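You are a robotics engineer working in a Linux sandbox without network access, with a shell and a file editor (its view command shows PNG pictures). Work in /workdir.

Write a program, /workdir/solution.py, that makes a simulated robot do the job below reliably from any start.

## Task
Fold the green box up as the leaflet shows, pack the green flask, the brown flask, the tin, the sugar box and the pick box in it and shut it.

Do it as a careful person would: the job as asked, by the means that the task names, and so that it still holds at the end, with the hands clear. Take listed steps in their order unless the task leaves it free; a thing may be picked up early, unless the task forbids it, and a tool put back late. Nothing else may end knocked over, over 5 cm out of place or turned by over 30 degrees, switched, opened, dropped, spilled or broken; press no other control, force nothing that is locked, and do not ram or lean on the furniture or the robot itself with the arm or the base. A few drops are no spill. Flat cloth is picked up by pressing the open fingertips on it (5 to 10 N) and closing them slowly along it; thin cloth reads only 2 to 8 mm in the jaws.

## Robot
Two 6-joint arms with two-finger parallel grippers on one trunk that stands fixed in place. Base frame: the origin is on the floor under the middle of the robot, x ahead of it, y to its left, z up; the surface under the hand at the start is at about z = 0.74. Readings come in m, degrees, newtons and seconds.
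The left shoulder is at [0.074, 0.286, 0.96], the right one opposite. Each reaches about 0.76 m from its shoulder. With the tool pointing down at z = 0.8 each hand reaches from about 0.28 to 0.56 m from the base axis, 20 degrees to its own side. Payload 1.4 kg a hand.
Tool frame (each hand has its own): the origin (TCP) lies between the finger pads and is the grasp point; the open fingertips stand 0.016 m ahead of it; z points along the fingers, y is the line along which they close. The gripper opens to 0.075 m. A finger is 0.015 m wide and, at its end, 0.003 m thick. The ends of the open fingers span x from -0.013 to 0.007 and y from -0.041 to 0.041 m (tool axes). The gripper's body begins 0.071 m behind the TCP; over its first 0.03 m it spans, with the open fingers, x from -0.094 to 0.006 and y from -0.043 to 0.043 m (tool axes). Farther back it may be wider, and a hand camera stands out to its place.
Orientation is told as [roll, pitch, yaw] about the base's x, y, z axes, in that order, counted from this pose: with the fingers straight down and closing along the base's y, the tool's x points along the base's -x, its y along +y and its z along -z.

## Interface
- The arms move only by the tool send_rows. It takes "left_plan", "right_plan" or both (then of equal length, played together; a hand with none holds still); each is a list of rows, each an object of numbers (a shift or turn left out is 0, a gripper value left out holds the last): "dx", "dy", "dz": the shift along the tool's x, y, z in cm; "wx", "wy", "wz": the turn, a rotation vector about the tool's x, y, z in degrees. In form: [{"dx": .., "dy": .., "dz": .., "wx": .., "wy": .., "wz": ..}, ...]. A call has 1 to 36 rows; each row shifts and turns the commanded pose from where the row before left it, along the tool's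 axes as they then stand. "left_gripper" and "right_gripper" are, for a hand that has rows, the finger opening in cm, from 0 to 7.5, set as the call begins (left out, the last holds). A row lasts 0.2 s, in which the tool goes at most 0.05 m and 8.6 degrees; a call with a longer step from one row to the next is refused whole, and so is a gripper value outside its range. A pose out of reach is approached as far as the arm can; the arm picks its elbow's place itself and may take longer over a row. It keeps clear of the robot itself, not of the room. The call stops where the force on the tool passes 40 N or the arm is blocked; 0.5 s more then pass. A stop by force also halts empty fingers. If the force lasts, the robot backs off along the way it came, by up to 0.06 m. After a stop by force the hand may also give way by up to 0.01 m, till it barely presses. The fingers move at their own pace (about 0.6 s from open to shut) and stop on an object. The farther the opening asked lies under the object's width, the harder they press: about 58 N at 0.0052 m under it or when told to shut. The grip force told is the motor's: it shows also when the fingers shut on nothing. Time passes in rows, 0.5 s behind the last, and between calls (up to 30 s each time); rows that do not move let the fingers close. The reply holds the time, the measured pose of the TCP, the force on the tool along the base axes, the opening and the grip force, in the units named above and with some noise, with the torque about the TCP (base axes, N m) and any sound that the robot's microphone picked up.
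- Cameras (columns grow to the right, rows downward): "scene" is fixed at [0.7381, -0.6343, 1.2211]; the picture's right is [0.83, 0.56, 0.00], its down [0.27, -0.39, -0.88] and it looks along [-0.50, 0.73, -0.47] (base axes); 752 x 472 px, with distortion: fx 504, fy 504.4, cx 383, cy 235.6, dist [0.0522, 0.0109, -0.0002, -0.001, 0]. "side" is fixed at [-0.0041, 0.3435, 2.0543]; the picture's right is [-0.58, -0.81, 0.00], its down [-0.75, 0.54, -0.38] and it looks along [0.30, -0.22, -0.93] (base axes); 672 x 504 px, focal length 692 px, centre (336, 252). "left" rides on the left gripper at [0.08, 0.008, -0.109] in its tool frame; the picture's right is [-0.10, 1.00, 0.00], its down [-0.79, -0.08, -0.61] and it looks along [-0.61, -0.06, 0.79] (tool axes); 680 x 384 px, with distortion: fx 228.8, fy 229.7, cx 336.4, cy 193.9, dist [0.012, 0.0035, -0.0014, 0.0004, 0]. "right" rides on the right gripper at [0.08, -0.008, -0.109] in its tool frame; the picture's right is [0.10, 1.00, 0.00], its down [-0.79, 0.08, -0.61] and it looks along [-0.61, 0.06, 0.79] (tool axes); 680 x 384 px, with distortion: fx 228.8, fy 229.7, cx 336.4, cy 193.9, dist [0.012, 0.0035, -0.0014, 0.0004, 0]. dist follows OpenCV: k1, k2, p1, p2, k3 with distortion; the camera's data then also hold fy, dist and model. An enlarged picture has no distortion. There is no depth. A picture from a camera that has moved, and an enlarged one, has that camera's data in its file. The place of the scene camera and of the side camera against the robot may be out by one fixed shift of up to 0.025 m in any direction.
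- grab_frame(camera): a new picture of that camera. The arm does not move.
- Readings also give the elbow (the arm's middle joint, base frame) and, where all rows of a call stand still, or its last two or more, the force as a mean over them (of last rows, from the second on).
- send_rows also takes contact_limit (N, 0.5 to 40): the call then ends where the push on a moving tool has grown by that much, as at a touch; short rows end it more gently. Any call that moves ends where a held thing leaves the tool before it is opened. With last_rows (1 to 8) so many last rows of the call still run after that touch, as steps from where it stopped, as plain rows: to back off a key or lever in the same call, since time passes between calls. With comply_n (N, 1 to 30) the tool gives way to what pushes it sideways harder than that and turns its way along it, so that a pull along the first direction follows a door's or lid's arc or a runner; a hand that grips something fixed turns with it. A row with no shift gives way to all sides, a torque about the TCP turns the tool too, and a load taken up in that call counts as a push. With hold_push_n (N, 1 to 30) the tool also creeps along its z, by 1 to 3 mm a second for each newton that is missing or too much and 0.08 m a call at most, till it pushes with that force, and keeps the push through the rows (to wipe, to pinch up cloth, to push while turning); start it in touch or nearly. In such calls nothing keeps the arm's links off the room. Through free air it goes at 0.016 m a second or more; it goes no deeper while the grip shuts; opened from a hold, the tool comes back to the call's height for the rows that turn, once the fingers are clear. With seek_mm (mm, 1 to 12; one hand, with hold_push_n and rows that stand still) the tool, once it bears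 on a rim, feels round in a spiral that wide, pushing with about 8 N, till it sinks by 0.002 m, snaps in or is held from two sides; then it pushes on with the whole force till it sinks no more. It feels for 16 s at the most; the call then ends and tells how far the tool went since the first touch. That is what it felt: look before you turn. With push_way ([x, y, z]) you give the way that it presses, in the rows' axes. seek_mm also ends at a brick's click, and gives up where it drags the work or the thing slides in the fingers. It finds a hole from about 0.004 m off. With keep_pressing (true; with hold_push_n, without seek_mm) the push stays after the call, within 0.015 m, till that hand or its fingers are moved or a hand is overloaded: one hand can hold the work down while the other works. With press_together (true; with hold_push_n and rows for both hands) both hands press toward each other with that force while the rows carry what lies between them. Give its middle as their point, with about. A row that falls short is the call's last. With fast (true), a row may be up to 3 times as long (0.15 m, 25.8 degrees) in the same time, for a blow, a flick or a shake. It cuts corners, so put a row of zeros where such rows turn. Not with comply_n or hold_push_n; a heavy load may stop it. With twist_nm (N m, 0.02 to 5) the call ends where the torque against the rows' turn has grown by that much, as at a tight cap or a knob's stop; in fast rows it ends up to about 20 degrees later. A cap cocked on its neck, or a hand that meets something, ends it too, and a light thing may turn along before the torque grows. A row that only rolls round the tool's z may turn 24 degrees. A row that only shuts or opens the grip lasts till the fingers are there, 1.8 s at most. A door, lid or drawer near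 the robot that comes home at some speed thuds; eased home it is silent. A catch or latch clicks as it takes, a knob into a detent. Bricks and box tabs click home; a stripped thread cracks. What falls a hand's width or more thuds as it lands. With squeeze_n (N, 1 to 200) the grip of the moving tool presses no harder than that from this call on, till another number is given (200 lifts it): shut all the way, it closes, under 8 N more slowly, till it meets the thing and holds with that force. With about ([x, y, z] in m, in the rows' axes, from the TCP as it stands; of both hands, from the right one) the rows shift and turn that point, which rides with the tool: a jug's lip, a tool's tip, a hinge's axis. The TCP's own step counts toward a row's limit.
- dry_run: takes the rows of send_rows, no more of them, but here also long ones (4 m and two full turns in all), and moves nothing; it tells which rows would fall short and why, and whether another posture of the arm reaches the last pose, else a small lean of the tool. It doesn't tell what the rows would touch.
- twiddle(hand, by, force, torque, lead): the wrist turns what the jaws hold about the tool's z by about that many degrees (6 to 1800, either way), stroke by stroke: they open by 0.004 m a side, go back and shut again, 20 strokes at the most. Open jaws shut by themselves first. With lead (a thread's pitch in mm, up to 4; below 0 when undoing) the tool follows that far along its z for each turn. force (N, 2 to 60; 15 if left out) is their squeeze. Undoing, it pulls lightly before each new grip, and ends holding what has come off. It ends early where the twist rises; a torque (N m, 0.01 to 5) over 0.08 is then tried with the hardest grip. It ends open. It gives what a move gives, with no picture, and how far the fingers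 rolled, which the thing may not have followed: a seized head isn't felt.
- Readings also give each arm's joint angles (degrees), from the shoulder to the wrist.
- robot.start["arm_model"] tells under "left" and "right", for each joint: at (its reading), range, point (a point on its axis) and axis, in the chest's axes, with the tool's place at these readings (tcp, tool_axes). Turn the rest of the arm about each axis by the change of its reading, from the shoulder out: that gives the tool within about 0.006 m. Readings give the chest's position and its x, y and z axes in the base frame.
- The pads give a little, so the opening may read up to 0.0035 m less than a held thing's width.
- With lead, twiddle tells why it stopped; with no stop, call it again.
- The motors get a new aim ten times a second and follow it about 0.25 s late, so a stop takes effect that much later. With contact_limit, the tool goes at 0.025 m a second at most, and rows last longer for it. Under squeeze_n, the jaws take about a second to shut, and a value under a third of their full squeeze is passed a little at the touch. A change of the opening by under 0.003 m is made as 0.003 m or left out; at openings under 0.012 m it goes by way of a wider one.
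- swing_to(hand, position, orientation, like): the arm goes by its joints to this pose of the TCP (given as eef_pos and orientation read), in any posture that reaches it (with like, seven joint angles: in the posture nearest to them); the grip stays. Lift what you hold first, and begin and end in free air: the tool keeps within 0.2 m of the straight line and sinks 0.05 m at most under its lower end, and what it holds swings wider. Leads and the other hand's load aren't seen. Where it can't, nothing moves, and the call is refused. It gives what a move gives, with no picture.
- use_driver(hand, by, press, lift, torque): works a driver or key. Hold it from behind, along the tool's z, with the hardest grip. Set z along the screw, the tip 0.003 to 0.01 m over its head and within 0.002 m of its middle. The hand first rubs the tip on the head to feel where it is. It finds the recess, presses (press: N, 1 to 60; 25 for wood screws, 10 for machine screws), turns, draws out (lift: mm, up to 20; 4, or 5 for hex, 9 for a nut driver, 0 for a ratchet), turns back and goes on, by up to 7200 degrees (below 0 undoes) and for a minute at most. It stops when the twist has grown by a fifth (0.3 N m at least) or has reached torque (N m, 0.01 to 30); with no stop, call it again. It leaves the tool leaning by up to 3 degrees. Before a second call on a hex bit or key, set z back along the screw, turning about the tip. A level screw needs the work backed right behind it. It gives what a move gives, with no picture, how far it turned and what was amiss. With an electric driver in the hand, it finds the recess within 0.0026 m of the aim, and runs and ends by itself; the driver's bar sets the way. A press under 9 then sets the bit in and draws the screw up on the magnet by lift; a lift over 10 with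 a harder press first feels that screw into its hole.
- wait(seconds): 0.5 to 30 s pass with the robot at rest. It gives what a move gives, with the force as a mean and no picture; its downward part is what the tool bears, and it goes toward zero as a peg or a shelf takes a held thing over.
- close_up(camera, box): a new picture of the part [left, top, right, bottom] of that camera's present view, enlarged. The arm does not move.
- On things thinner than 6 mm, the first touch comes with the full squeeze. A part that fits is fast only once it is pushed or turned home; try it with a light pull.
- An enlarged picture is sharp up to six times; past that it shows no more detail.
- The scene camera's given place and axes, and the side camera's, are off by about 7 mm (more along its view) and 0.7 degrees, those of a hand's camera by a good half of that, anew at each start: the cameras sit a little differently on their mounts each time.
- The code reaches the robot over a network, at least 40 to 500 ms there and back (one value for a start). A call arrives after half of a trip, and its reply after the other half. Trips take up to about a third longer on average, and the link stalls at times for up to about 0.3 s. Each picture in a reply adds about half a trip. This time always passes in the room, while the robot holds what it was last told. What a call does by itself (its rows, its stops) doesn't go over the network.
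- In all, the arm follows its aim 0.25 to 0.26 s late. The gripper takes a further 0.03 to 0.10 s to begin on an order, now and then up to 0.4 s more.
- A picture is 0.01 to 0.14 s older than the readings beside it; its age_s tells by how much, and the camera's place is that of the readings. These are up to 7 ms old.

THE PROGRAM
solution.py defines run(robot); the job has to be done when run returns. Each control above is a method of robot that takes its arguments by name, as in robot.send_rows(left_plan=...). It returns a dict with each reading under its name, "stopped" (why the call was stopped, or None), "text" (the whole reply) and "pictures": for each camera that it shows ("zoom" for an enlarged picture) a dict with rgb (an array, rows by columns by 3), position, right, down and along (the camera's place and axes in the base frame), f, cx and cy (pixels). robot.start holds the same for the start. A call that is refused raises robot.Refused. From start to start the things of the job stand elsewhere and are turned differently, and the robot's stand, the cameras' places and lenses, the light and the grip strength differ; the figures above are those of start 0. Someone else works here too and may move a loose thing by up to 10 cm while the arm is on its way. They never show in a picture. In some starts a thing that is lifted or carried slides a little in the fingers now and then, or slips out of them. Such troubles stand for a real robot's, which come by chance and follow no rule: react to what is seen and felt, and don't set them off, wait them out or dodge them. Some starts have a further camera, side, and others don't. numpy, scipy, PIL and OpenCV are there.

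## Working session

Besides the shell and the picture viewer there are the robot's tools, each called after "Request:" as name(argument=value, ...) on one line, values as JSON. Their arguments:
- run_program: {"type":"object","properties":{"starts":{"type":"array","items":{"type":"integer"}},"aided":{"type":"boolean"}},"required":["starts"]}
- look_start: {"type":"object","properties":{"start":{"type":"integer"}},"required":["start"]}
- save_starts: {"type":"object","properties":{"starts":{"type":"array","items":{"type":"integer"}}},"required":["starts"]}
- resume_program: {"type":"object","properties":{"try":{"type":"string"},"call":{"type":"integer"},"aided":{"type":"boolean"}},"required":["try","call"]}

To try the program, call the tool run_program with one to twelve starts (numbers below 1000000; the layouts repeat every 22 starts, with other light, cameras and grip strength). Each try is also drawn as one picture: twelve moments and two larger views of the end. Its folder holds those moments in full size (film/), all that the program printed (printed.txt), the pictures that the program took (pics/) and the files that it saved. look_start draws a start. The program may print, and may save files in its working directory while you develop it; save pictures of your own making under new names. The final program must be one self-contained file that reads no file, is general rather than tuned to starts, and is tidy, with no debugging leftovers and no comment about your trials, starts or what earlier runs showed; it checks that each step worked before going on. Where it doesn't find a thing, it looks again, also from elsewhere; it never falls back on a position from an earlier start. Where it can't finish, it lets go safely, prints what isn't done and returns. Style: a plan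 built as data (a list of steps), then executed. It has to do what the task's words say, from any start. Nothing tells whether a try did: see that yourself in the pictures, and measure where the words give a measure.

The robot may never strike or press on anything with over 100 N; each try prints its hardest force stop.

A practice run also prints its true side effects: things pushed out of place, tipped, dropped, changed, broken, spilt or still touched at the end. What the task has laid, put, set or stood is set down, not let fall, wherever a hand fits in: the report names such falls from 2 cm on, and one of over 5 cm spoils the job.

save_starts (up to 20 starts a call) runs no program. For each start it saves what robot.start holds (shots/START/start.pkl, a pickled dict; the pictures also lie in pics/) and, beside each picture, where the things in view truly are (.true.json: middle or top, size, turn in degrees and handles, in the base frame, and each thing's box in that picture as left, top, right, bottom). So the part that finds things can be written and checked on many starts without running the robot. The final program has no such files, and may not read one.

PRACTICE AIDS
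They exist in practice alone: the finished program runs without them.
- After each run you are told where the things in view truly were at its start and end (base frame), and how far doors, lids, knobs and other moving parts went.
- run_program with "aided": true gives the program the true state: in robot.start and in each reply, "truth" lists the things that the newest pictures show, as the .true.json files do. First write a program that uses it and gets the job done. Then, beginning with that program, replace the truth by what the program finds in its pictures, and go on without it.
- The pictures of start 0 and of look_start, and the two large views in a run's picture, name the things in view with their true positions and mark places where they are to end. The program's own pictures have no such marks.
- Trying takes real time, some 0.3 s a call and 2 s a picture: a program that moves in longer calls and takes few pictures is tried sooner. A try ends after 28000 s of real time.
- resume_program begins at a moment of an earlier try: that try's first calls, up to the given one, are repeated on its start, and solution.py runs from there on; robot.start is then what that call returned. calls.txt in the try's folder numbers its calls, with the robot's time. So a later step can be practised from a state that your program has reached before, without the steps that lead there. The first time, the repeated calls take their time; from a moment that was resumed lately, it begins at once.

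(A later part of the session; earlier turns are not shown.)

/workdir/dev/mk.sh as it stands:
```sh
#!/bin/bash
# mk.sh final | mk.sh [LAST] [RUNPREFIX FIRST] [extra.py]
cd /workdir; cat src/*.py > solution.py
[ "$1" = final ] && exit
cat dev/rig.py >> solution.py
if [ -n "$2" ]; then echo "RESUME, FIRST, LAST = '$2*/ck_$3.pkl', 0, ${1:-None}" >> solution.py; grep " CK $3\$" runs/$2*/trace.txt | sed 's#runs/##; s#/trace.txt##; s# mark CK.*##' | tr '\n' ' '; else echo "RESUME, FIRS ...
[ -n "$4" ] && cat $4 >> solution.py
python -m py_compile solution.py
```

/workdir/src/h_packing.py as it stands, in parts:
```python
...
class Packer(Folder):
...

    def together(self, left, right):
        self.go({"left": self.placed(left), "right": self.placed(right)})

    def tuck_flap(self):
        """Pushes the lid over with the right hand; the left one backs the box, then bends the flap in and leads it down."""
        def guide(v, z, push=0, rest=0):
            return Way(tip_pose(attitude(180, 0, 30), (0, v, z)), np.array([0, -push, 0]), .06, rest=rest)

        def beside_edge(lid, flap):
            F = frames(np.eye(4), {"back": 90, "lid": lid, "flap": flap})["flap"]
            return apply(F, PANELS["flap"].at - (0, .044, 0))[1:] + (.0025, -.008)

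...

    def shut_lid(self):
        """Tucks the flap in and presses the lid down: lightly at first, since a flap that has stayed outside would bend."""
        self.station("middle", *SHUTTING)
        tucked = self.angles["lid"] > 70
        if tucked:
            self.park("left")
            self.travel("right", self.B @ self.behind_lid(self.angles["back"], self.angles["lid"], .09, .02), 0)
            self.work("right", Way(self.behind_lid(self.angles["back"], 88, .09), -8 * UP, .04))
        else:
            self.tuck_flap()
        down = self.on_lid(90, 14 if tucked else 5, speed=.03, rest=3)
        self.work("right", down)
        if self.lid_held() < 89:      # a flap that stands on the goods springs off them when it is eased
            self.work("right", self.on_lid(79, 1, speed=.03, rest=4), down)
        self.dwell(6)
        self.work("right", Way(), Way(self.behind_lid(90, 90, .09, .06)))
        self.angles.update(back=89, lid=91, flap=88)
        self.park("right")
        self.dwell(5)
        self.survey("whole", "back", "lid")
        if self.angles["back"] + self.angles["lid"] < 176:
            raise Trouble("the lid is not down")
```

Request:
resume_program(try="100_start26", call=575, aided=true)

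```text
start 26: the program ran to its end; ended at 1598 s after 25 calls; force stops 0; side effects: none; picture: runs/106_start26/film.png
truly, at the start (base frame, m): green box middle [0.366, 0.305, 0.741], turned 168.0 degrees; green flask middle [0.525, -0.222, 0.758], turned 115.0 degrees; green box inside top [0.365, 0.303, 0.743], turned 168.0 degrees; brown flask middle [0.594, -0.19, 0.758], turned 115.0 degrees; tin middle [0.42, -0.319, 0.757], turned 115.0 degrees; sugar box middle [0.383, -0.238, 0.758], turned 115.0 degrees; pick box middle [0.462, -0.25, 0.757], turned 115.0 degrees; green box lid middle [0.32, 0.099, 0.741], turned to 0.0 degrees (shut 90.0, open 0.0); green box right lid wing middle [0.2, 0.122, 0.741], turned to 0.0 degrees (shut 90.0, open 0.0); green box lid flap middle [0.299, 0.002, 0.741], turned to 0.0 degrees (shut 90.0, open 0.0); kit goods board middle [0.497, -0.234, 0.744], turned 115.0 degrees; green box back wall middle [0.342, 0.199, 0.741], turned to -0.0 degrees (shut 90.0, open 0.0); green box right back ear middle [0.213, 0.229, 0.741], turned to 0.0 degrees (shut 90.0, open 0.0); green box left lid wing middle [0.439, 0.069, 0.741], turned to 0.0 degrees (shut 90.0, open 0.0); green box left back ear middle [0.472, 0.171, 0.741], turned to 0.0 degrees (shut 90.0, open 0.0); green box right side middle [0.236, 0.334, 0.741], turned to 0.0 degrees (shut 90.0, open 0.0)
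truly, at the end (base frame, m): green box middle [0.391, 0.271, 0.741], turned -180.0 degrees; green flask middle [0.458, 0.269, 0.753], turned 88.0 degrees; green box inside top [0.391, 0.269, 0.743], turned -180.0 degrees; brown flask middle [0.412, 0.273, 0.753], turned -95.0 degrees; tin middle [0.361, 0.243, 0.752], turned 27.0 degrees; sugar box middle [0.361, 0.308, 0.753], turned 94.0 degrees; pick box middle [0.317, 0.275, 0.752], turned 91.0 degrees; green box wall top middle [0.391, 0.349, 0.794], turned to 93.8 degrees (shut 90.0, open 0.0); green box right front ear middle [0.313, 0.349, 0.768], turned to 89.6 degrees (shut 90.0, open 0.0); green box front wall middle [0.391, 0.353, 0.768], turned to 89.5 degrees (shut 90.0, open 0.0); green box lid flap middle [0.391, 0.341, 0.773], turned to 87.5 degrees (shut 90.0, open 0.0); green box inner wall middle [0.391, 0.346, 0.768], turned to 85.4 degrees (shut 90.0, open 0.0); green box right lid wing middle [0.289, 0.266, 0.774], turned to 88.9 degrees (shut 90.0, open 0.0); green box right side middle [0.285, 0.27, 0.768], turned to 89.7 degrees (shut 90.0, open 0.0); green box lid middle [0.391, 0.264, 0.795], turned to 92.2 degrees (shut 90.0, open 0.0); green box left front ear middle [0.468, 0.35, 0.768], turned to 89.6 degrees (shut 90.0, open 0.0)
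truly, parts that move: green box lid turns from 90 (shut) to 0 (open) degrees: 0 at the start, -0.7 to 94.7 on the way, 92.2 at the end; green box right lid wing turns from 90 (shut) to 0 (open) degrees: 0 at the start, 0 to 149.5 on the way, 88.9 at the end; green box lid flap turns from 90 (shut) to 0 (open) degrees: 0 at the start, 0 to 125.5 on the way, 87.5 at the end; green box back wall turns from 90 (shut) to 0 (open) degrees: -0 at the start, -0.1 to 90.6 on the way, 87.6 at the end; green box right back ear turns from 90 (shut) to 0 (open) degrees: 0 at the start, -20 to 164.6 on the way, 89.5 at the end; green box left lid wing turns from 90 (shut) to 0 (open) degrees: 0 at the start, 0 to 147.6 on the way, 88.1 at the end; green box left back ear turns from 90 (shut) to 0 (open) degrees: 0 at the start, -24.1 to 161.2 on the way, 94.5 at the end; green box right side turns from 90 (shut) to 0 (open) degrees: 0 at the start, 0 to 144.3 on the way, 89.7 at the end
from 100_start26/ck_24.pkl 0.0043
back=88 lid=92 calls 600 sim 1598 real 76
```

```bash
cd /workdir; for d in runs/10[456]_start*; do echo "== $d"; grep -E "tuck_flap|shut_lid|together" $d/trace.txt | tail -n +3 | cut -c1-120 | sed 's/tuck_flap //; s/shut_lid /S/; s/together /T/; s/ w0\/[0-9]*//' | head -14; done
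```

```text
== runs/104_start24
551 held 44 R -25 -6 136 e 5 9 23 F 0 0 -2 box 2 -2 -0 back=91 lid=42  
552 Theld 58 L 2 114 104 e 2 -0 4 F -1 0 -0 box 2 -2 -0 lid=57  
553 L 2 66 89 e 2 -3 2 F -1 -1 1 box 2 -2 -0 flap=98  
554 Theld 58 L 2 62 87 e 2 -2 3 F -1 -2 1 box 2 -2 -0 flap=103  
555 Theld 70 L 2 60 53 e 2 -4 -2 F -1 -0 3 box 2 -2 -0 lid=71 flap=113  
556 held 72 R -29 6 84 e 1 1 8 F 1 3 -8 box 2 -2 -0   
557 held 83 R -32 -0 66 e -2 -5 -11 F -0 0 -7 box 1 -7 -0 lid=87  
558 Theld 90 L 1 110 124 e 1 -0 4 F -0 -0 -1 box 0 -8 -0 NBE=90 back=88 lid=95 flap=85  
559 Sheld 92 R -31 2 53 e -1 -6 -4 F 0 1 -5 box 0 -8 -0 back=90 lid=92 flap=88  
560 Sheld 92 R -31 3 53 e -1 -6 -4 F 0 1 -4 box 0 -7 -0   
561 Sheld 53 R -24 12 129 e 6 3 12 F -1 -0 -0 box 0 -7 -0 back=88  
563 Sheld -70 R -106 -571 207 e -2 0 -1 F -0 -0 1 box 0 -7 -0   
== runs/105_start40
620 held 46 R -24 -9 128 e 6 6 15 F -0 0 -2 box 0 3 -0 lid=44 back=91  
621 Theld 61 L 3 115 99 e 3 1 -1 F -1 -1 -3 box 0 3 -0 lid=60  
622 L 1 68 77 e 1 -3 -2 F -0 -2 -2 box 0 3 -0 flap=96  
623 Theld 61 L 1 62 75 e 1 -2 -2 F -0 -3 -1 box 0 3 -0 flap=104  
624 Theld 71 L 2 60 50 e 2 -4 -5 F -1 -1 1 box 0 5 -1 lid=69 flap=115  
625 held 75 R -27 7 80 e 3 2 4 F -1 0 -6 box 0 5 -1 lid=73 flap=120  
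626 held 81 R -27 4 69 e 3 -1 -7 F -2 -2 -6 box 0 4 -1 lid=84 flap=118 back=87  
627 Theld 90 L 3 110 119 e 3 0 -1 F -1 -1 -2 box 0 3 -1 NBE=90 lid=93 flap=87 back=90  
628 Sheld 92 R -29 3 54 e 1 -5 -4 F -0 0 -4 box 0 3 -1   
629 Sheld 92 R -29 4 54 e 1 -4 -4 F -1 -0 -4 box 0 3 -1   
630 Sheld 57 R -27 7 116 e 3 -1 -2 F -1 -1 0 box 0 3 -1 back=88  
632 Sheld -71 R -106 -577 208 e -1 -4 -1 F 0 1 0 box 0 3 -1   
== runs/106_start26
582 held 46 R -23 -6 132 e 7 9 19 F -0 -1 -2 box 3 1 -1 lid=46 back=91  
583 Theld 58 L 2 114 102 e 2 -0 2 F 0 0 0 box 3 1 -1 lid=59  
584 L -1 67 85 e -1 -3 -0 F 0 -1 1 box 3 1 -1 lid=64 flap=103 back=88  
585 Theld 60 L -0 62 84 e -0 -2 2 F 0 -2 -0 box 3 1 -1 flap=110  
586 Theld 77 L 2 62 54 e 2 -2 -1 F -0 -1 1 box 1 -3 -1 lid=82 flap=112  
587 held 82 R -30 -1 67 e -0 -6 -10 F -1 -0 -4 box 1 -8 -2 lid=88 flap=101  
588 Theld 90 L 2 111 122 e 2 1 2 F -0 0 0 box 1 -8 -2 lid=95 flap=85 NBE=90  
589 Sheld 91 R -29 3 54 e 1 -5 -3 F -0 -0 -4 box 1 -8 -2 lid=93 flap=87 back=90  
590 Sheld 91 R -29 4 55 e 1 -4 -3 F -1 -1 -3 box 1 -8 -2   
591 Sheld 55 R -29 10 121 e 1 1 4 F -1 -2 2 box 1 -8 -2   
593 Sheld -71 R -84 -578 208 e 2 -4 -1 F -0 1 -0 box 1 -8 -2   
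```

```bash
cd /workdir; cp -r src /tmp/src_107; dev/mk.sh final; python -m py_compile solution.py; wc solution.py; grep -n -i -E "open\(|pickle|truth|start [0-9]|debug" solution.py | head; head -30 solution.py
```

```text
 1850 12054 93727 solution.py
"""Folds the green mailer box, packs the five goods in it and shuts it.

The left hand folds and packs; the right hand holds the blank, passes the goods over and
pushes the lid. Both arms are calibrated against the flat blank with their own cameras.
Lengths are in m, angles in degrees and forces in N unless a comment says otherwise.
"""
import functools
import itertools
import re
from collections import namedtuple

import cv2
import numpy as np
from scipy import ndimage
from scipy.optimize import least_squares
from scipy.spatial.transform import Rotation

HANDS = ("left", "right")
TABLE = 0.74
UP = np.array([0, 0, 1.])
TIP = np.array([0, 0, .016])          # the fingertips in the tool's frame
DOWN = np.diag([-1., 1., -1.])        # the tool's axes at orientation 0, 0, 0


class Trouble(Exception):
    """Something did not go as meant; the step is begun anew."""


# ---------------------------------------------------------------- poses
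```

Request:
run_program(starts=[1000,1001,1002,1003,1004,1005,1006,1007,1008,1009,1010,1011])

```text
start 1000: the program ran to its end; ended at 1564 s after 631 calls; force stops 0; side effects: none; picture: runs/107_start1000/film.png
truly, at the start (base frame, m): green box middle [0.34, 0.255, 0.741], turned 177.0 degrees; green flask middle [0.439, -0.24, 0.758], turned 103.0 degrees; green box inside top [0.34, 0.253, 0.743], turned 177.0 degrees; brown flask middle [0.513, -0.224, 0.758], turned 103.0 degrees; tin middle [0.316, -0.313, 0.757], turned 103.0 degrees; sugar box middle [0.296, -0.225, 0.758], turned 103.0 degrees; pick box middle [0.372, -0.255, 0.757], turned 103.0 degrees; green box back wall middle [0.335, 0.146, 0.741], turned to -0.0 degrees (shut 90.0, open 0.0); green box lid middle [0.33, 0.044, 0.741], turned to 0.0 degrees (shut 90.0, open 0.0); green box right lid wing middle [0.207, 0.046, 0.741], turned to 0.0 degrees (shut 90.0, open 0.0); green box right back ear middle [0.202, 0.153, 0.741], turned to 0.0 degrees (shut 90.0, open 0.0); green box left lid wing middle [0.452, 0.035, 0.741], turned to 0.0 degrees (shut 90.0, open 0.0); green box left back ear middle [0.468, 0.141, 0.741], turned to 0.0 degrees (shut 90.0, open 0.0); green box lid flap middle [0.325, -0.055, 0.741], turned to 0.0 degrees (shut 90.0, open 0.0); green box right side middle [0.207, 0.261, 0.741], turned to 0.0 degrees (shut 90.0, open 0.0); green box left side middle [0.473, 0.248, 0.741], turned to 0.0 degrees (shut 90.0, open 0.0)
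truly, at the end (base frame, m): green box middle [0.385, 0.279, 0.741], turned 175.0 degrees; green flask middle [0.454, 0.276, 0.753], turned 85.0 degrees; green box inside top [0.385, 0.277, 0.743], turned 175.0 degrees; brown flask middle [0.406, 0.273, 0.753], turned 86.0 degrees; tin middle [0.359, 0.31, 0.752], turned 10.0 degrees; sugar box middle [0.354, 0.247, 0.753], turned -95.0 degrees; pick box middle [0.311, 0.287, 0.752], turned 85.0 degrees; green box wall top middle [0.392, 0.357, 0.794], turned to 93.4 degrees (shut 90.0, open 0.0); green box right front ear middle [0.315, 0.364, 0.768], turned to 89.6 degrees (shut 90.0, open 0.0); green box front wall middle [0.393, 0.361, 0.768], turned to 89.5 degrees (shut 90.0, open 0.0); green box inner wall middle [0.392, 0.354, 0.768], turned to 86.0 degrees (shut 90.0, open 0.0); green box lid flap middle [0.392, 0.349, 0.766], turned to 84.9 degrees (shut 90.0, open 0.0); kit goods board middle [0.409, -0.246, 0.744], turned 103.0 degrees; green box right side middle [0.279, 0.289, 0.768], turned to 89.7 degrees (shut 90.0, open 0.0); green box right lid wing middle [0.283, 0.284, 0.771], turned to 91.0 degrees (shut 90.0, open 0.0); green box lid middle [0.384, 0.272, 0.791], turned to 94.7 degrees (shut 90.0, open 0.0)
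truly, parts that move: green box back wall turns from 90 (shut) to 0 (open) degrees: -0 at the start, -0.4 to 90.6 on the way, 87.8 at the end; green box lid turns from 90 (shut) to 0 (open) degrees: 0 at the start, -0.7 to 94.7 on the way, 94.7 at the end; green box right lid wing turns from 90 (shut) to 0 (open) degrees: 0 at the start, 0 to 153.3 on the way, 91 at the end; green box right back ear turns from 90 (shut) to 0 (open) degrees: 0 at the start, -19.2 to 164.6 on the way, 90.2 at the end; green box left lid wing turns from 90 (shut) to 0 (open) degrees: 0 at the start, 0 to 168.1 on the way, 99.1 at the end; green box left back ear turns from 90 (shut) to 0 (open) degrees: 0 at the start, -19.6 to 161.9 on the way, 94.7 at the end; green box lid flap turns from 90 (shut) to 0 (open) degrees: 0 at the start, -0.1 to 121.5 on the way, 84.9 at the end; green box right side turns from 90 (shut) to 0 (open) degrees: 0 at the start, 0 to 144 on the way, 89.7 at the end
Trying to shut the lid: the lid is not down

start 1001: the program ran to its end; ended at 1659 s after 676 calls; force stops 0; side effects: none; picture: runs/107_start1001/film.png
truly, at the start (base frame, m): green box middle [0.406, 0.259, 0.741], turned -178.0 degrees; green flask middle [0.309, -0.268, 0.758], turned 1.0 degrees; green box inside top [0.406, 0.257, 0.743], turned -178.0 degrees; brown flask middle [0.31, -0.344, 0.758], turned 1.0 degrees; tin middle [0.263, -0.133, 0.757], turned 1.0 degrees; sugar box middle [0.353, -0.132, 0.758], turned 1.0 degrees; pick box middle [0.309, -0.199, 0.757], turned 1.0 degrees; kit goods board middle [0.31, -0.237, 0.744], turned 1.0 degrees; green box right lid wing middle [0.29, 0.041, 0.741], turned to 0.0 degrees (shut 90.0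, open 0.0); green box right back ear middle [0.276, 0.148, 0.741], turned to 0.0 degrees (shut 90.0, open 0.0); green box lid middle [0.412, 0.048, 0.741], turned to 0.0 degrees (shut 90.0, open 0.0); green box back wall middle [0.409, 0.151, 0.741], turned to -0.0 degrees (shut 90.0, open 0.0); green box lid flap middle [0.415, -0.051, 0.741], turned to 0.0 degrees (shut 90.0, open 0.0); green box right side middle [0.273, 0.255, 0.741], turned to 0.0 degrees (shut 90.0, open 0.0); green box left lid wing middle [0.535, 0.048, 0.741], turned to 0.0 degrees (shut 90.0, open 0.0); green box left back ear middle [0.542, 0.156, 0.741], turned to 0.0 degrees (shut 90.0, open 0.0)
truly, at the end (base frame, m): green box middle [0.428, 0.287, 0.741], turned -178.0 degrees; green flask middle [0.495, 0.295, 0.753], turned -89.0 degrees; green box inside top [0.428, 0.286, 0.743], turned -178.0 degrees; brown flask middle [0.443, 0.29, 0.753], turned -88.0 degrees; tin middle [0.398, 0.255, 0.752], turned -146.0 degrees; sugar box middle [0.395, 0.32, 0.753], turned -86.0 degrees; pick box middle [0.351, 0.296, 0.752], turned -89.0 degrees; green box right front ear middle [0.348, 0.363, 0.768], turned to 89.6 degrees (shut 90.0, open 0.0); green box wall top middle [0.425, 0.366, 0.794], turned to 94.5 degrees (shut 90.0, open 0.0); kit goods board middle [0.31, -0.237, 0.744], turned 1.0 degrees; green box front wall middle [0.425, 0.369, 0.768], turned to 89.5 degrees (shut 90.0, open 0.0); green box lid flap middle [0.425, 0.358, 0.773], turned to 87.6 degrees (shut 90.0, open 0.0); green box inner wall middle [0.425, 0.362, 0.768], turned to 84.7 degrees (shut 90.0, open 0.0); green box right lid wing middle [0.325, 0.28, 0.774], turned to 88.6 degrees (shut 90.0, open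 0.0); green box right side middle [0.321, 0.284, 0.768], turned to 89.8 degrees (shut 90.0, open 0.0); green box lid middle [0.428, 0.28, 0.795], turned to 92.1 degrees (shut 90.0, open 0.0)
truly, parts that move: green box right lid wing turns from 90 (shut) to 0 (open) degrees: 0 at the start, 0 to 149.1 on the way, 88.6 at the end; green box right back ear turns from 90 (shut) to 0 (open) degrees: 0 at the start, -24.9 to 159.5 on the way, 89.9 at the end; green box lid turns from 90 (shut) to 0 (open) degrees: 0 at the start, -0.7 to 92.1 on the way, 92.1 at the end; green box back wall turns from 90 (shut) to 0 (open) degrees: -0 at the start, -0.4 to 90.6 on the way, 87.6 at the end; green box lid flap turns from 90 (shut) to 0 (open) degrees: 0 at the start, -0.1 to 128 on the way, 87.6 at the end; green box right side turns from 90 (shut) to 0 (open) degrees: 0 at the start, 0 to 146 on the way, 89.8 at the end; green box left lid wing turns from 90 (shut) to 0 (open) degrees: 0 at the start, -0.1 to 157.3 on the way, 93.9 at the end; green box left back ear turns from 90 (shut) to 0 (open) degrees: 0 at the start, -27.8 to 162.8 on the way, 95.2 at the end
Trying to roll the front wall in and lock it: the inner wall does not go down
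Trying to pack the tin: right hand out of reach, approached as far as the arm can: row 4 (row 4: the arm would meet the robot's body; short by 0.006 m and 1.0 degrees)
Trying to pack the tin: right hand out of reach, approached as far as the arm can: row 4 (row 4: the arm would meet the robot's body; short by 0.005 m and 1.0 degrees)
Trying to pack the tin: right hand out of reach, approached as far as the arm can: row 4 (row 4: the arm would meet the robot's body; short by 0.006 m and 1.0 degrees)
Trying to pack the sugar box: stopped in row 7 (right hand): the held thing left the tool; the commanded pose is now the measured one
Trying to pack the pick box: the pick box is not between the fingers

start 1002: the program ran to its end; ended at 1760 s after 700 calls; force stops 1, the hardest at 40 N; side effects: none; picture: runs/107_start1002/film.png
truly, at the start (base frame, m): green box middle [0.481, 0.203, 0.741], turned -170.0 degrees; green flask middle [0.427, -0.251, 0.758], turned -88.0 degrees; green box inside top [0.481, 0.202, 0.743], turned -170.0 degrees; brown flask middle [0.351, -0.254, 0.758], turned -88.0 degrees; tin middle [0.562, -0.203, 0.757], turned -88.0 degrees; sugar box middle [0.565, -0.293, 0.758], turned -88.0 degrees; pick box middle [0.496, -0.25, 0.757], turned -88.0 degrees; green box right back ear middle [0.369, 0.074, 0.741], turned to 0.0 degrees (shut 90.0, open 0.0); green box right side middle [0.35, 0.18, 0.741], turned to 0.0 degrees (shut 90.0, open 0.0); green box right lid wing middle [0.398, -0.029, 0.741], turned to 0.0 degrees (shut 90.0, open 0.0); green box back wall middle [0.5, 0.097, 0.741], turned to -0.0 degrees (shut 90.0, open 0.0); kit goods board middle [0.458, -0.251, 0.744], turned -88.0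 degrees; green box right front ear middle [0.331, 0.286, 0.741], turned to -0.0 degrees (shut 90.0, open 0.0); green box lid middle [0.518, -0.005, 0.741], turned to 0.0 degrees (shut 90.0, open 0.0); green box front wall middle [0.462, 0.31, 0.741], turned to -0.0 degrees (shut 90.0, open 0.0); green box lid flap middle [0.535, -0.102, 0.741], turned to 0.0 degrees (shut 90.0, open 0.0)
truly, at the end (base frame, m): green box middle [0.422, 0.291, 0.741], turned -179.0 degrees; green flask middle [0.489, 0.292, 0.753], turned 90.0 degrees; green box inside top [0.423, 0.29, 0.743], turned -179.0 degrees; brown flask middle [0.449, 0.291, 0.753], turned 89.0 degrees; tin middle [0.389, 0.327, 0.752], turned 143.0 degrees; sugar box middle [0.394, 0.259, 0.753], turned -90.0 degrees; pick box middle [0.348, 0.288, 0.752], turned 91.0 degrees; green box right front ear middle [0.344, 0.369, 0.768], turned to 89.6 degrees (shut 90.0, open 0.0); green box wall top middle [0.422, 0.37, 0.794], turned to 94.5 degrees (shut 90.0, open 0.0); green box front wall middle [0.421, 0.373, 0.768], turned to 89.5 degrees (shut 90.0, open 0.0); kit goods board middle [0.458, -0.251, 0.744], turned -88.0 degrees; green box inner wall middle [0.422, 0.366, 0.768], turned to 84.8 degrees (shut 90.0, open 0.0); green box lid flap middle [0.422, 0.362, 0.766], turned to 85.2 degrees (shut 90.0, open 0.0); green box right side middle [0.316, 0.29, 0.768], turned to 89.7 degrees (shut 90.0, open 0.0); green box right lid wing middle [0.32, 0.286, 0.771], turned to 88.1 degrees (shut 90.0, open 0.0); green box lid middle [0.423, 0.284, 0.791], turned to 94.5 degrees (shut 90.0, open 0.0)
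truly, parts that move: green box right back ear turns from 90 (shut) to 0 (open) degrees: 0 at the start, -16.3 to 160.5 on the way, 89.5 at the end; green box right side turns from 90 (shut) to 0 (open) degrees: 0 at the start, 0 to 143.2 on the way, 89.7 at the end; green box right lid wing turns from 90 (shut) to 0 (open) degrees: 0 at the start, -0.1 to 144.5 on the way, 88.1 at the end; green box back wall turns from 90 (shut) to 0 (open) degrees: -0 at the start, -1.4 to 90.6 on the way, 87.9 at the end; green box right front ear turns from 90 (shut) to 0 (open) degrees: -0 at the start, -16.1 to 148.7 on the way, 89.6 at the end; green box lid turns from 90 (shut) to 0 (open) degrees: 0 at the start, -0.6 to 94.5 on the way, 94.5 at the end; green box front wall turns from 90 (shut) to 0 (open) degrees: -0 at the start, -0.1 to 91 on the way, 89.5 at the end; green box lid flap turns from 90 (shut) to 0 (open) degrees: 0 at the start, -0.1 to 120.1 on the way, 85.2 at the end
Trying to fold the near wing in: the near wing panel slips from the fingers
Trying to pack the tin: stopped in row 3 (left hand): the force on the tool passed its limit at 40 N (the readings are from after the stop); the commanded pose is now the measured one

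start 1003: the program ran to its end; ended at 1661 s after 664 calls; force stops 0; side effects: none; picture: runs/107_start1003/film.png
truly, at the start (base frame, m): green box middle [0.485, 0.259, 0.741], turned 178.0 degrees; green flask middle [0.484, -0.258, 0.758], turned -75.0 degrees; green box inside top [0.485, 0.257, 0.743], turned 178.0 degrees; brown flask middle [0.411, -0.278, 0.758], turned -75.0 degrees; tin middle [0.604, -0.181, 0.757], turned -75.0 degrees; sugar box middle [0.628, -0.268, 0.758], turned -75.0 degrees; pick box middle [0.551, -0.241, 0.757], turned -75.0 degrees; green box right lid wing middle [0.356, 0.048, 0.741], turned to 0.0 degrees (shut 90.0, open 0.0); green box right back ear middle [0.349, 0.156, 0.741], turned to 0.0 degrees (shut 90.0, open 0.0); green box lid middle [0.478, 0.048, 0.741], turned to 0.0 degrees (shut 90.0, open 0.0); green box back wall middle [0.482, 0.15, 0.741], turned to -0.0 degrees (shut 90.0, open 0.0); green box right side middle [0.352, 0.263, 0.741], turned to 0.0 degrees (shut 90.0, open 0.0); green box lid flap middle [0.475, -0.051, 0.741], turned to 0.0 degrees (shut 90.0, open 0.0); green box left lid wing middle [0.601, 0.04, 0.741], turned to 0.0 degrees (shut 90.0, open 0.0); green box right front ear middle [0.356, 0.371, 0.741], turned to -0.0 degrees (shut 90.0, open 0.0); green box left back ear middle [0.615, 0.147, 0.741], turned to 0.0 degrees (shut 90.0, open 0.0)
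truly, at the end (base frame, m): green box middle [0.423, 0.281, 0.741], turned 180.0 degrees; green flask middle [0.489, 0.287, 0.753], turned -92.0 degrees; green box inside top [0.423, 0.28, 0.743], turned 180.0 degrees; brown flask middle [0.439, 0.287, 0.753], turned -90.0 degrees; tin middle [0.395, 0.252, 0.752], turned -167.0 degrees; sugar box middle [0.39, 0.317, 0.753], turned 89.0 degrees; pick box middle [0.349, 0.28, 0.752], turned -90.0 degrees; green box right front ear middle [0.346, 0.36, 0.768], turned to 89.6 degrees (shut 90.0, open 0.0); green box wall top middle [0.423, 0.36, 0.794], turned to 91.8 degrees (shut 90.0, open 0.0); green box front wall middle [0.423, 0.363, 0.768], turned to 89.5 degrees (shut 90.0, open 0.0); green box lid flap middle [0.423, 0.352, 0.773], turned to 87.6 degrees (shut 90.0, open 0.0); green box inner wall middle [0.423, 0.356, 0.768], turned to 87.4 degrees (shut 90.0, open 0.0); green box right lid wing middle [0.32, 0.278, 0.774], turned to 88.6 degrees (shut 90.0, open 0.0); green box right side middle [0.316, 0.282, 0.768], turned to 89.7 degrees (shut 90.0, open 0.0); green box lid middle [0.422, 0.274, 0.795], turned to 92.1 degrees (shut 90.0, open 0.0); kit goods board middle [0.514, -0.251, 0.744], turned -75.0 degrees
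truly, parts that move: green box right lid wing turns from 90 (shut) to 0 (open) degrees: 0 at the start, 0 to 149 on the way, 88.6 at the end; green box right back ear turns from 90 (shut) to 0 (open) degrees: 0 at the start, -13.5 to 163.7 on the way, 90.5 at the end; green box lid turns from 90 (shut) to 0 (open) degrees: 0 at the start, -0.9 to 92.1 on the way, 92.1 at the end; green box back wall turns from 90 (shut) to 0 (open) degrees: -0 at the start, -0.1 to 90.6 on the way, 87.7 at the end; green box right side turns from 90 (shut) to 0 (open) degrees: 0 at the start, 0 to 142.2 on the way, 89.7 at the end; green box lid flap turns from 90 (shut) to 0 (open) degrees: 0 at the start, 0 to 127.5 on the way, 87.6 at the end; green box left lid wing turns from 90 (shut) to 0 (open) degrees: 0 at the start, 0 to 146.1 on the way, 88.1 at the end; green box right front ear turns from 90 (shut) to 0 (open) degrees: -0 at the start, -13.3 to 149.3 on the way, 89.6 at the end
Trying to pack the sugar box: stopped in row 11 (right hand): the held thing left the tool; the commanded pose is now the measured one
Trying to pack the sugar box: stopped in row 9 (right hand): the held thing left the tool; the commanded pose is now the measured one

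start 1004: the program ran to its end; ended at 1614 s after 654 calls; force stops 1, the hardest at 40 N; side effects: none; picture: runs/107_start1004/film.png
truly, at the start (base frame, m): green box middle [0.412, 0.144, 0.741], turned 174.0 degrees; green flask middle [0.378, -0.354, 0.758], turned -85.0 degrees; green box inside top [0.412, 0.142, 0.743], turned 174.0 degrees; brown flask middle [0.302, -0.361, 0.758], turned -85.0 degrees; tin middle [0.51, -0.299, 0.757], turned -85.0 degrees; sugar box middle [0.517, -0.389, 0.758], turned -85.0 degrees; pick box middle [0.447, -0.35, 0.757], turned -85.0 degrees; green box right back ear middle [0.268, 0.05, 0.741], turned to 0.0 degrees (shut 90.0, open 0.0); green box right lid wing middle [0.268, -0.057, 0.741], turned to 0.0 degrees (shut 90.0, open 0.0); green box back wall middle [0.401, 0.036, 0.741], turned to -0.0 degrees (shut 90.0, open 0.0); green box lid middle [0.39, -0.067, 0.741], turned to 0.0 degrees (shut 90.0, open 0.0); green box lid flap middle [0.38, -0.165, 0.741], turned to 0.0 degrees (shut 90.0, open 0.0); kit goods board middle [0.409, -0.353, 0.744], turned -85.0 degrees; green box right side middle [0.279, 0.157, 0.741], turned to 0.0 degrees (shut 90.0, open 0.0); green box left lid wing middle [0.511, -0.082, 0.741], turned to 0.0 degrees (shut 90.0, open 0.0); green box left back ear middle [0.533, 0.023, 0.741], turned to 0.0 degrees (shut 90.0, open 0.0)
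truly, at the end (base frame, m): green box middle [0.426, 0.269, 0.741], turned 179.0 degrees; green flask middle [0.494, 0.274, 0.753], turned -92.0 degrees; green box inside top [0.426, 0.268, 0.743], turned 179.0 degrees; brown flask middle [0.446, 0.273, 0.753], turned -92.0 degrees; tin middle [0.401, 0.237, 0.752], turned -172.0 degrees; sugar box middle [0.394, 0.305, 0.753], turned -91.0 degrees; pick box middle [0.348, 0.27, 0.752], turned -85.0 degrees; green box right front ear middle [0.349, 0.349, 0.768], turned to 89.6 degrees (shut 90.0, open 0.0); green box wall top middle [0.427, 0.348, 0.794], turned to 94.0 degrees (shut 90.0, open 0.0); kit goods board middle [0.409, -0.353, 0.744], turned -85.0 degrees; green box front wall middle [0.427, 0.351, 0.768], turned to 89.5 degrees (shut 90.0, open 0.0); green box inner wall middle [0.427, 0.344, 0.768], turned to 85.2 degrees (shut 90.0, open 0.0); green box lid flap middle [0.427, 0.34, 0.77], turned to 86.8 degrees (shut 90.0, open 0.0); green box right lid wing middle [0.323, 0.267, 0.773], turned to 89.5 degrees (shut 90.0, open 0.0); green box right side middle [0.319, 0.271, 0.768], turned to 89.7 degrees (shut 90.0, open 0.0); green box lid middle [0.426, 0.262, 0.794], turned to 93.0 degrees (shut 90.0, open 0.0)
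truly, parts that move: green box right back ear turns from 90 (shut) to 0 (open) degrees: 0 at the start, -25.6 to 160.8 on the way, 89.6 at the end; green box right lid wing turns from 90 (shut) to 0 (open) degrees: 0 at the start, 0 to 150.7 on the way, 89.5 at the end; green box back wall turns from 90 (shut) to 0 (open) degrees: -0 at the start, -0.5 to 90.6 on the way, 87.7 at the end; green box lid turns from 90 (shut) to 0 (open) degrees: 0 at the start, -0.7 to 93.6 on the way, 93 at the end; green box lid flap turns from 90 (shut) to 0 (open) degrees: 0 at the start, -0.1 to 124.9 on the way, 86.8 at the end; green box right side turns from 90 (shut) to 0 (open) degrees: 0 at the start, 0 to 146.4 on the way, 89.7 at the end; green box left lid wing turns from 90 (shut) to 0 (open) degrees: 0 at the start, 0 to 144.7 on the way, 88 at the end; green box left back ear turns from 90 (shut) to 0 (open) degrees: 0 at the start, -21.1 to 161 on the way, 94.1 at the end
Trying to fold the near side up: stopped in row 6 (left hand): the force on the tool passed its limit at 40 N (the readings are from after the stop); the commanded pose is now the measured one
Trying to see that all the goods lie in the box: the sugar box had to be packed anew

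start 1005: the program ran to its end; ended at 1447 s after 623 calls; force stops 0; side effects: none; picture: runs/107_start1005/film.png
truly, at the start (base frame, m): green box middle [0.43, 0.241, 0.741], turned -180.0 degrees; green flask middle [0.496, -0.245, 0.758], turned 82.0 degrees; green box inside top [0.43, 0.239, 0.743], turned -180.0 degrees; brown flask middle [0.572, -0.256, 0.758], turned 82.0 degrees; tin middle [0.355, -0.269, 0.757], turned 82.0 degrees; sugar box middle [0.369, -0.179, 0.758], turned 82.0 degrees; pick box middle [0.428, -0.234, 0.757], turned 82.0 degrees; green box right lid wing middle [0.309, 0.026, 0.741], turned to 0.0 degrees (shut 90.0, open 0.0); green box right back ear middle [0.298, 0.133, 0.741], turned to 0.0 degrees (shut 90.0, open 0.0); green box lid middle [0.431, 0.029, 0.741], turned to 0.0 degrees (shut 90.0, open 0.0); green box back wall middle [0.431, 0.132, 0.741], turned to -0.0 degrees (shut 90.0, open 0.0); green box right side middle [0.297, 0.24, 0.741], turned to 0.0 degrees (shut 90.0, open 0.0); green box lid flap middle [0.431, -0.069, 0.741], turned to 0.0 degrees (shut 90.0, open 0.0); green box left lid wing middle [0.553, 0.026, 0.741], turned to 0.0 degrees (shut 90.0, open 0.0); green box right front ear middle [0.297, 0.348, 0.741], turned to -0.0 degrees (shut 90.0, open 0.0); green box left back ear middle [0.564, 0.133, 0.741], turned to 0.0 degrees (shut 90.0, open 0.0)
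truly, at the end (base frame, m): green box middle [0.431, 0.279, 0.741], turned -179.0 degrees; green flask middle [0.495, 0.283, 0.753], turned -89.0 degrees; green box inside top [0.431, 0.277, 0.743], turned -179.0 degrees; brown flask middle [0.445, 0.283, 0.753], turned -89.0 degrees; tin middle [0.4, 0.249, 0.752], turned -37.0 degrees; sugar box middle [0.396, 0.314, 0.753], turned -91.0 degrees; pick box middle [0.354, 0.28, 0.752], turned -89.0 degrees; green box right front ear middle [0.354, 0.357, 0.768], turned to 89.6 degrees (shut 90.0, open 0.0); green box wall top middle [0.431, 0.357, 0.794], turned to 93.1 degrees (shut 90.0, open 0.0); green box front wall middle [0.431, 0.361, 0.768], turned to 89.5 degrees (shut 90.0, open 0.0); green box inner wall middle [0.431, 0.354, 0.768], turned to 86.1 degrees (shut 90.0, open 0.0); green box lid flap middle [0.431, 0.349, 0.768], turned to 86.0 degrees (shut 90.0, open 0.0); green box right side middle [0.325, 0.278, 0.768], turned to 89.8 degrees (shut 90.0, open 0.0); green box right lid wing middle [0.33, 0.274, 0.772], turned to 91.8 degrees (shut 90.0, open 0.0); kit goods board middle [0.466, -0.239, 0.744], turned 82.0 degrees; green box lid middle [0.432, 0.272, 0.792], turned to 93.8 degrees (shut 90.0, open 0.0)
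truly, parts that move: green box right lid wing turns from 90 (shut) to 0 (open) degrees: 0 at the start, -0.1 to 154.7 on the way, 91.8 at the end; green box right back ear turns from 90 (shut) to 0 (open) degrees: 0 at the start, -30.8 to 159.7 on the way, 90 at the end; green box lid turns from 90 (shut) to 0 (open) degrees: 0 at the start, -0.9 to 93.8 on the way, 93.8 at the end; green box back wall turns from 90 (shut) to 0 (open) degrees: -0 at the start, -0.2 to 90.6 on the way, 87.8 at the end; green box right side turns from 90 (shut) to 0 (open) degrees: 0 at the start, 0 to 148 on the way, 89.8 at the end; green box lid flap turns from 90 (shut) to 0 (open) degrees: 0 at the start, -0.1 to 118.7 on the way, 86 at the end; green box left lid wing turns from 90 (shut) to 0 (open) degrees: 0 at the start, 0 to 154.6 on the way, 91.6 at the end; green box right front ear turns from 90 (shut) to 0 (open) degrees: -0 at the start, -30.4 to 144.9 on the way, 89.6 at the end

start 1006: the program ran to its end; ended at 1716 s after 684 calls; force stops 1, the hardest at 40 N; side effects: none; picture: runs/107_start1006/film.png
truly, at the start (base frame, m): green box middle [0.476, 0.215, 0.741], turned -173.0 degrees; green flask middle [0.419, -0.313, 0.758], turned -95.0 degrees; green box inside top [0.477, 0.213, 0.743], turned -173.0 degrees; brown flask middle [0.343, -0.307, 0.758], turned -95.0 degrees; tin middle [0.558, -0.281, 0.757], turned -95.0 degrees; sugar box middle [0.55, -0.371, 0.758], turned -95.0 degrees; pick box middle [0.487, -0.32, 0.757], turned -95.0 degrees; green box right back ear middle [0.358, 0.092, 0.741], turned to 0.0 degrees (shut 90.0, open 0.0); green box right lid wing middle [0.381, -0.013, 0.741], turned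 to 0.0 degrees (shut 90.0, open 0.0); green box right side middle [0.344, 0.198, 0.741], turned to 0.0 degrees (shut 90.0, open 0.0); green box back wall middle [0.49, 0.107, 0.741], turned to -0.0 degrees (shut 90.0, open 0.0); green box lid middle [0.502, 0.005, 0.741], turned to 0.0 degrees (shut 90.0, open 0.0); green box right front ear middle [0.331, 0.305, 0.741], turned to -0.0 degrees (shut 90.0, open 0.0); green box lid flap middle [0.514, -0.093, 0.741], turned to 0.0 degrees (shut 90.0, open 0.0); kit goods board middle [0.45, -0.317, 0.744], turned -95.0 degrees; green box front wall middle [0.463, 0.322, 0.741], turned to -0.0 degrees (shut 90.0, open 0.0)
truly, at the end (base frame, m): green box middle [0.41, 0.27, 0.741], turned -179.0 degrees; green flask middle [0.477, 0.268, 0.753], turned 91.0 degrees; green box inside top [0.41, 0.268, 0.743], turned -179.0 degrees; brown flask middle [0.431, 0.27, 0.753], turned 87.0 degrees; tin middle [0.377, 0.3, 0.752], turned -179.0 degrees; sugar box middle [0.377, 0.236, 0.753], turned 89.0 degrees; pick box middle [0.331, 0.268, 0.752], turned -89.0 degrees; green box right front ear middle [0.33, 0.346, 0.768], turned to 89.6 degrees (shut 90.0, open 0.0); green box wall top middle [0.408, 0.348, 0.794], turned to 90.6 degrees (shut 90.0, open 0.0); green box front wall middle [0.407, 0.352, 0.768], turned to 89.5 degrees (shut 90.0, open 0.0); green box lid flap middle [0.408, 0.34, 0.772], turned to 87.7 degrees (shut 90.0, open 0.0); green box inner wall middle [0.408, 0.344, 0.768], turned to 88.6 degrees (shut 90.0, open 0.0); kit goods board middle [0.449, -0.317, 0.744], turned -95.0 degrees; green box right lid wing middle [0.307, 0.264, 0.774], turned to 89.0 degrees (shut 90.0, open 0.0); green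 box right side middle [0.303, 0.267, 0.768], turned to 89.7 degrees (shut 90.0, open 0.0); green box lid middle [0.41, 0.263, 0.794], turned to 92.1 degrees (shut 90.0, open 0.0)
truly, parts that move: green box right back ear turns from 90 (shut) to 0 (open) degrees: 0 at the start, -14.4 to 160 on the way, 93.4 at the end; green box right lid wing turns from 90 (shut) to 0 (open) degrees: 0 at the start, 0 to 149.8 on the way, 89 at the end; green box right side turns from 90 (shut) to 0 (open) degrees: 0 at the start, 0 to 142.7 on the way, 89.7 at the end; green box back wall turns from 90 (shut) to 0 (open) degrees: -0 at the start, -0.3 to 90.6 on the way, 88.1 at the end; green box lid turns from 90 (shut) to 0 (open) degrees: 0 at the start, -0.8 to 93.6 on the way, 92.1 at the end; green box right front ear turns from 90 (shut) to 0 (open) degrees: -0 at the start, -14.3 to 147.3 on the way, 89.6 at the end; green box lid flap turns from 90 (shut) to 0 (open) degrees: 0 at the start, 0 to 130.3 on the way, 87.7 at the end; green box front wall turns from 90 (shut) to 0 (open) degrees: -0 at the start, -0.2 to 90.6 on the way, 89.5 at the end
Trying to fold the near side up: stopped in row 4 (left hand): the force on the tool passed its limit at 40 N (the readings are from after the stop); the commanded pose is now the measured one

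start 1007: the program ran to its end; ended at 1436 s after 599 calls; force stops 0; side effects: none; picture: runs/107_start1007/film.png
truly, at the start (base frame, m): green box middle [0.424, 0.205, 0.741], turned 178.0 degrees; green flask middle [0.501, -0.313, 0.758], turned 116.0 degrees; green box inside top [0.424, 0.204, 0.743], turned 178.0 degrees; brown flask middle [0.569, -0.279, 0.758], turned 116.0 degrees; tin middle [0.399, -0.413, 0.757], turned 116.0 degrees; sugar box middle [0.359, -0.332, 0.758], turned 116.0 degrees; pick box middle [0.439, -0.343, 0.757], turned 116.0 degrees; green box right lid wing middle [0.296, -0.006, 0.741], turned to 0.0 degrees (shut 90.0, open 0.0); green box right back ear middle [0.288, 0.102, 0.741], turned to 0.0 degrees (shut 90.0, open 0.0); green box lid middle [0.418, -0.006, 0.741], turned to 0.0 degrees (shut 90.0, open 0.0); green box back wall middle [0.421, 0.097, 0.741], turned to -0.0 degrees (shut 90.0, open 0.0); kit goods board middle [0.473, -0.326, 0.744], turned 116.0 degrees; green box lid flap middle [0.415, -0.104, 0.741], turned to 0.0 degrees (shut 90.0, open 0.0); green box right side middle [0.291, 0.209, 0.741], turned to 0.0 degrees (shut 90.0, open 0.0); green box left lid wing middle [0.541, -0.013, 0.741], turned to 0.0 degrees (shut 90.0, open 0.0); green box left back ear middle [0.554, 0.094, 0.741], turned to 0.0 degrees (shut 90.0, open 0.0)
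truly, at the end (base frame, m): green box middle [0.43, 0.278, 0.741], turned -179.0 degrees; green flask middle [0.498, 0.277, 0.753], turned 91.0 degrees; green box inside top [0.43, 0.276, 0.743], turned -179.0 degrees; brown flask middle [0.454, 0.275, 0.753], turned 84.0 degrees; tin middle [0.399, 0.311, 0.752], turned 28.0 degrees; sugar box middle [0.4, 0.249, 0.753], turned 90.0 degrees; pick box middle [0.356, 0.279, 0.752], turned 90.0 degrees; green box right front ear middle [0.352, 0.355, 0.768], turned to 89.6 degrees (shut 90.0, open 0.0); green box wall top middle [0.429, 0.356, 0.795], turned to 90.5 degrees (shut 90.0, open 0.0); green box front wall middle [0.429, 0.36, 0.768], turned to 89.5 degrees (shut 90.0, open 0.0); green box lid flap middle [0.429, 0.348, 0.772], turned to 87.5 degrees (shut 90.0, open 0.0); green box inner wall middle [0.429, 0.352, 0.768], turned to 88.7 degrees (shut 90.0, open 0.0); green box right lid wing middle [0.329, 0.273, 0.774], turned to 92.5 degrees (shut 90.0, open 0.0); green box right side middle [0.323, 0.276, 0.768], turned to 89.7 degrees (shut 90.0, open 0.0); kit goods board middle [0.473, -0.326, 0.744], turned 116.0 degrees; green box lid middle [0.43, 0.271, 0.795], turned to 92.2 degrees (shut 90.0, open 0.0)
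truly, parts that move: green box right lid wing turns from 90 (shut) to 0 (open) degrees: 0 at the start, 0 to 155.8 on the way, 92.5 at the end; green box right back ear turns from 90 (shut) to 0 (open) degrees: 0 at the start, -22.8 to 157.9 on the way, 90.9 at the end; green box lid turns from 90 (shut) to 0 (open) degrees: 0 at the start, -0.7 to 92.2 on the way, 92.2 at the end; green box back wall turns from 90 (shut) to 0 (open) degrees: -0 at the start, -0 to 90.6 on the way, 87.7 at the end; green box lid flap turns from 90 (shut) to 0 (open) degrees: 0 at the start, -0.1 to 123 on the way, 87.5 at the end; green box right side turns from 90 (shut) to 0 (open) degrees: 0 at the start, 0 to 145.9 on the way, 89.7 at the end; green box left lid wing turns from 90 (shut) to 0 (open) degrees: 0 at the start, 0 to 145 on the way, 88 at the end; green box left back ear turns from 90 (shut) to 0 (open) degrees: 0 at the start, -17.8 to 161.1 on the way, 94.2 at the end

start 1008: the program ran to its end; ended at 1562 s after 609 calls; force stops 1, the hardest at 40 N; side effects: none; picture: runs/107_start1008/film.png
truly, at the start (base frame, m): green box middle [0.457, 0.21, 0.741], turned 172.0 degrees; green flask middle [0.523, -0.322, 0.758], turned 101.0 degrees; green box inside top [0.457, 0.209, 0.743], turned 172.0 degrees; brown flask middle [0.598, -0.307, 0.758], turned 101.0 degrees; tin middle [0.399, -0.392, 0.757], turned 101.0 degrees; sugar box middle [0.381, -0.304, 0.758], turned 101.0 degrees; pick box middle [0.456, -0.335, 0.757], turned 101.0 degrees; green box right lid wing middle [0.306, 0.014, 0.741], turned to 0.0 degrees (shut 90.0, open 0.0); green box right back ear middle [0.31, 0.122, 0.741], turned to 0.0 degrees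 (shut 90.0, open 0.0); green box lid middle [0.428, 0.001, 0.741], turned to 0.0 degrees (shut 90.0, open 0.0); green box right side middle [0.325, 0.228, 0.741], turned to 0.0 degrees (shut 90.0, open 0.0); green box back wall middle [0.442, 0.103, 0.741], turned to -0.0 degrees (shut 90.0, open 0.0); green box lid flap middle [0.415, -0.097, 0.741], turned to 0.0 degrees (shut 90.0, open 0.0); green box right front ear middle [0.34, 0.335, 0.741], turned to -0.0 degrees (shut 90.0, open 0.0); green box left lid wing middle [0.549, -0.019, 0.741], turned to 0.0 degrees (shut 90.0, open 0.0); green box left back ear middle [0.574, 0.086, 0.741], turned to 0.0 degrees (shut 90.0, open 0.0)
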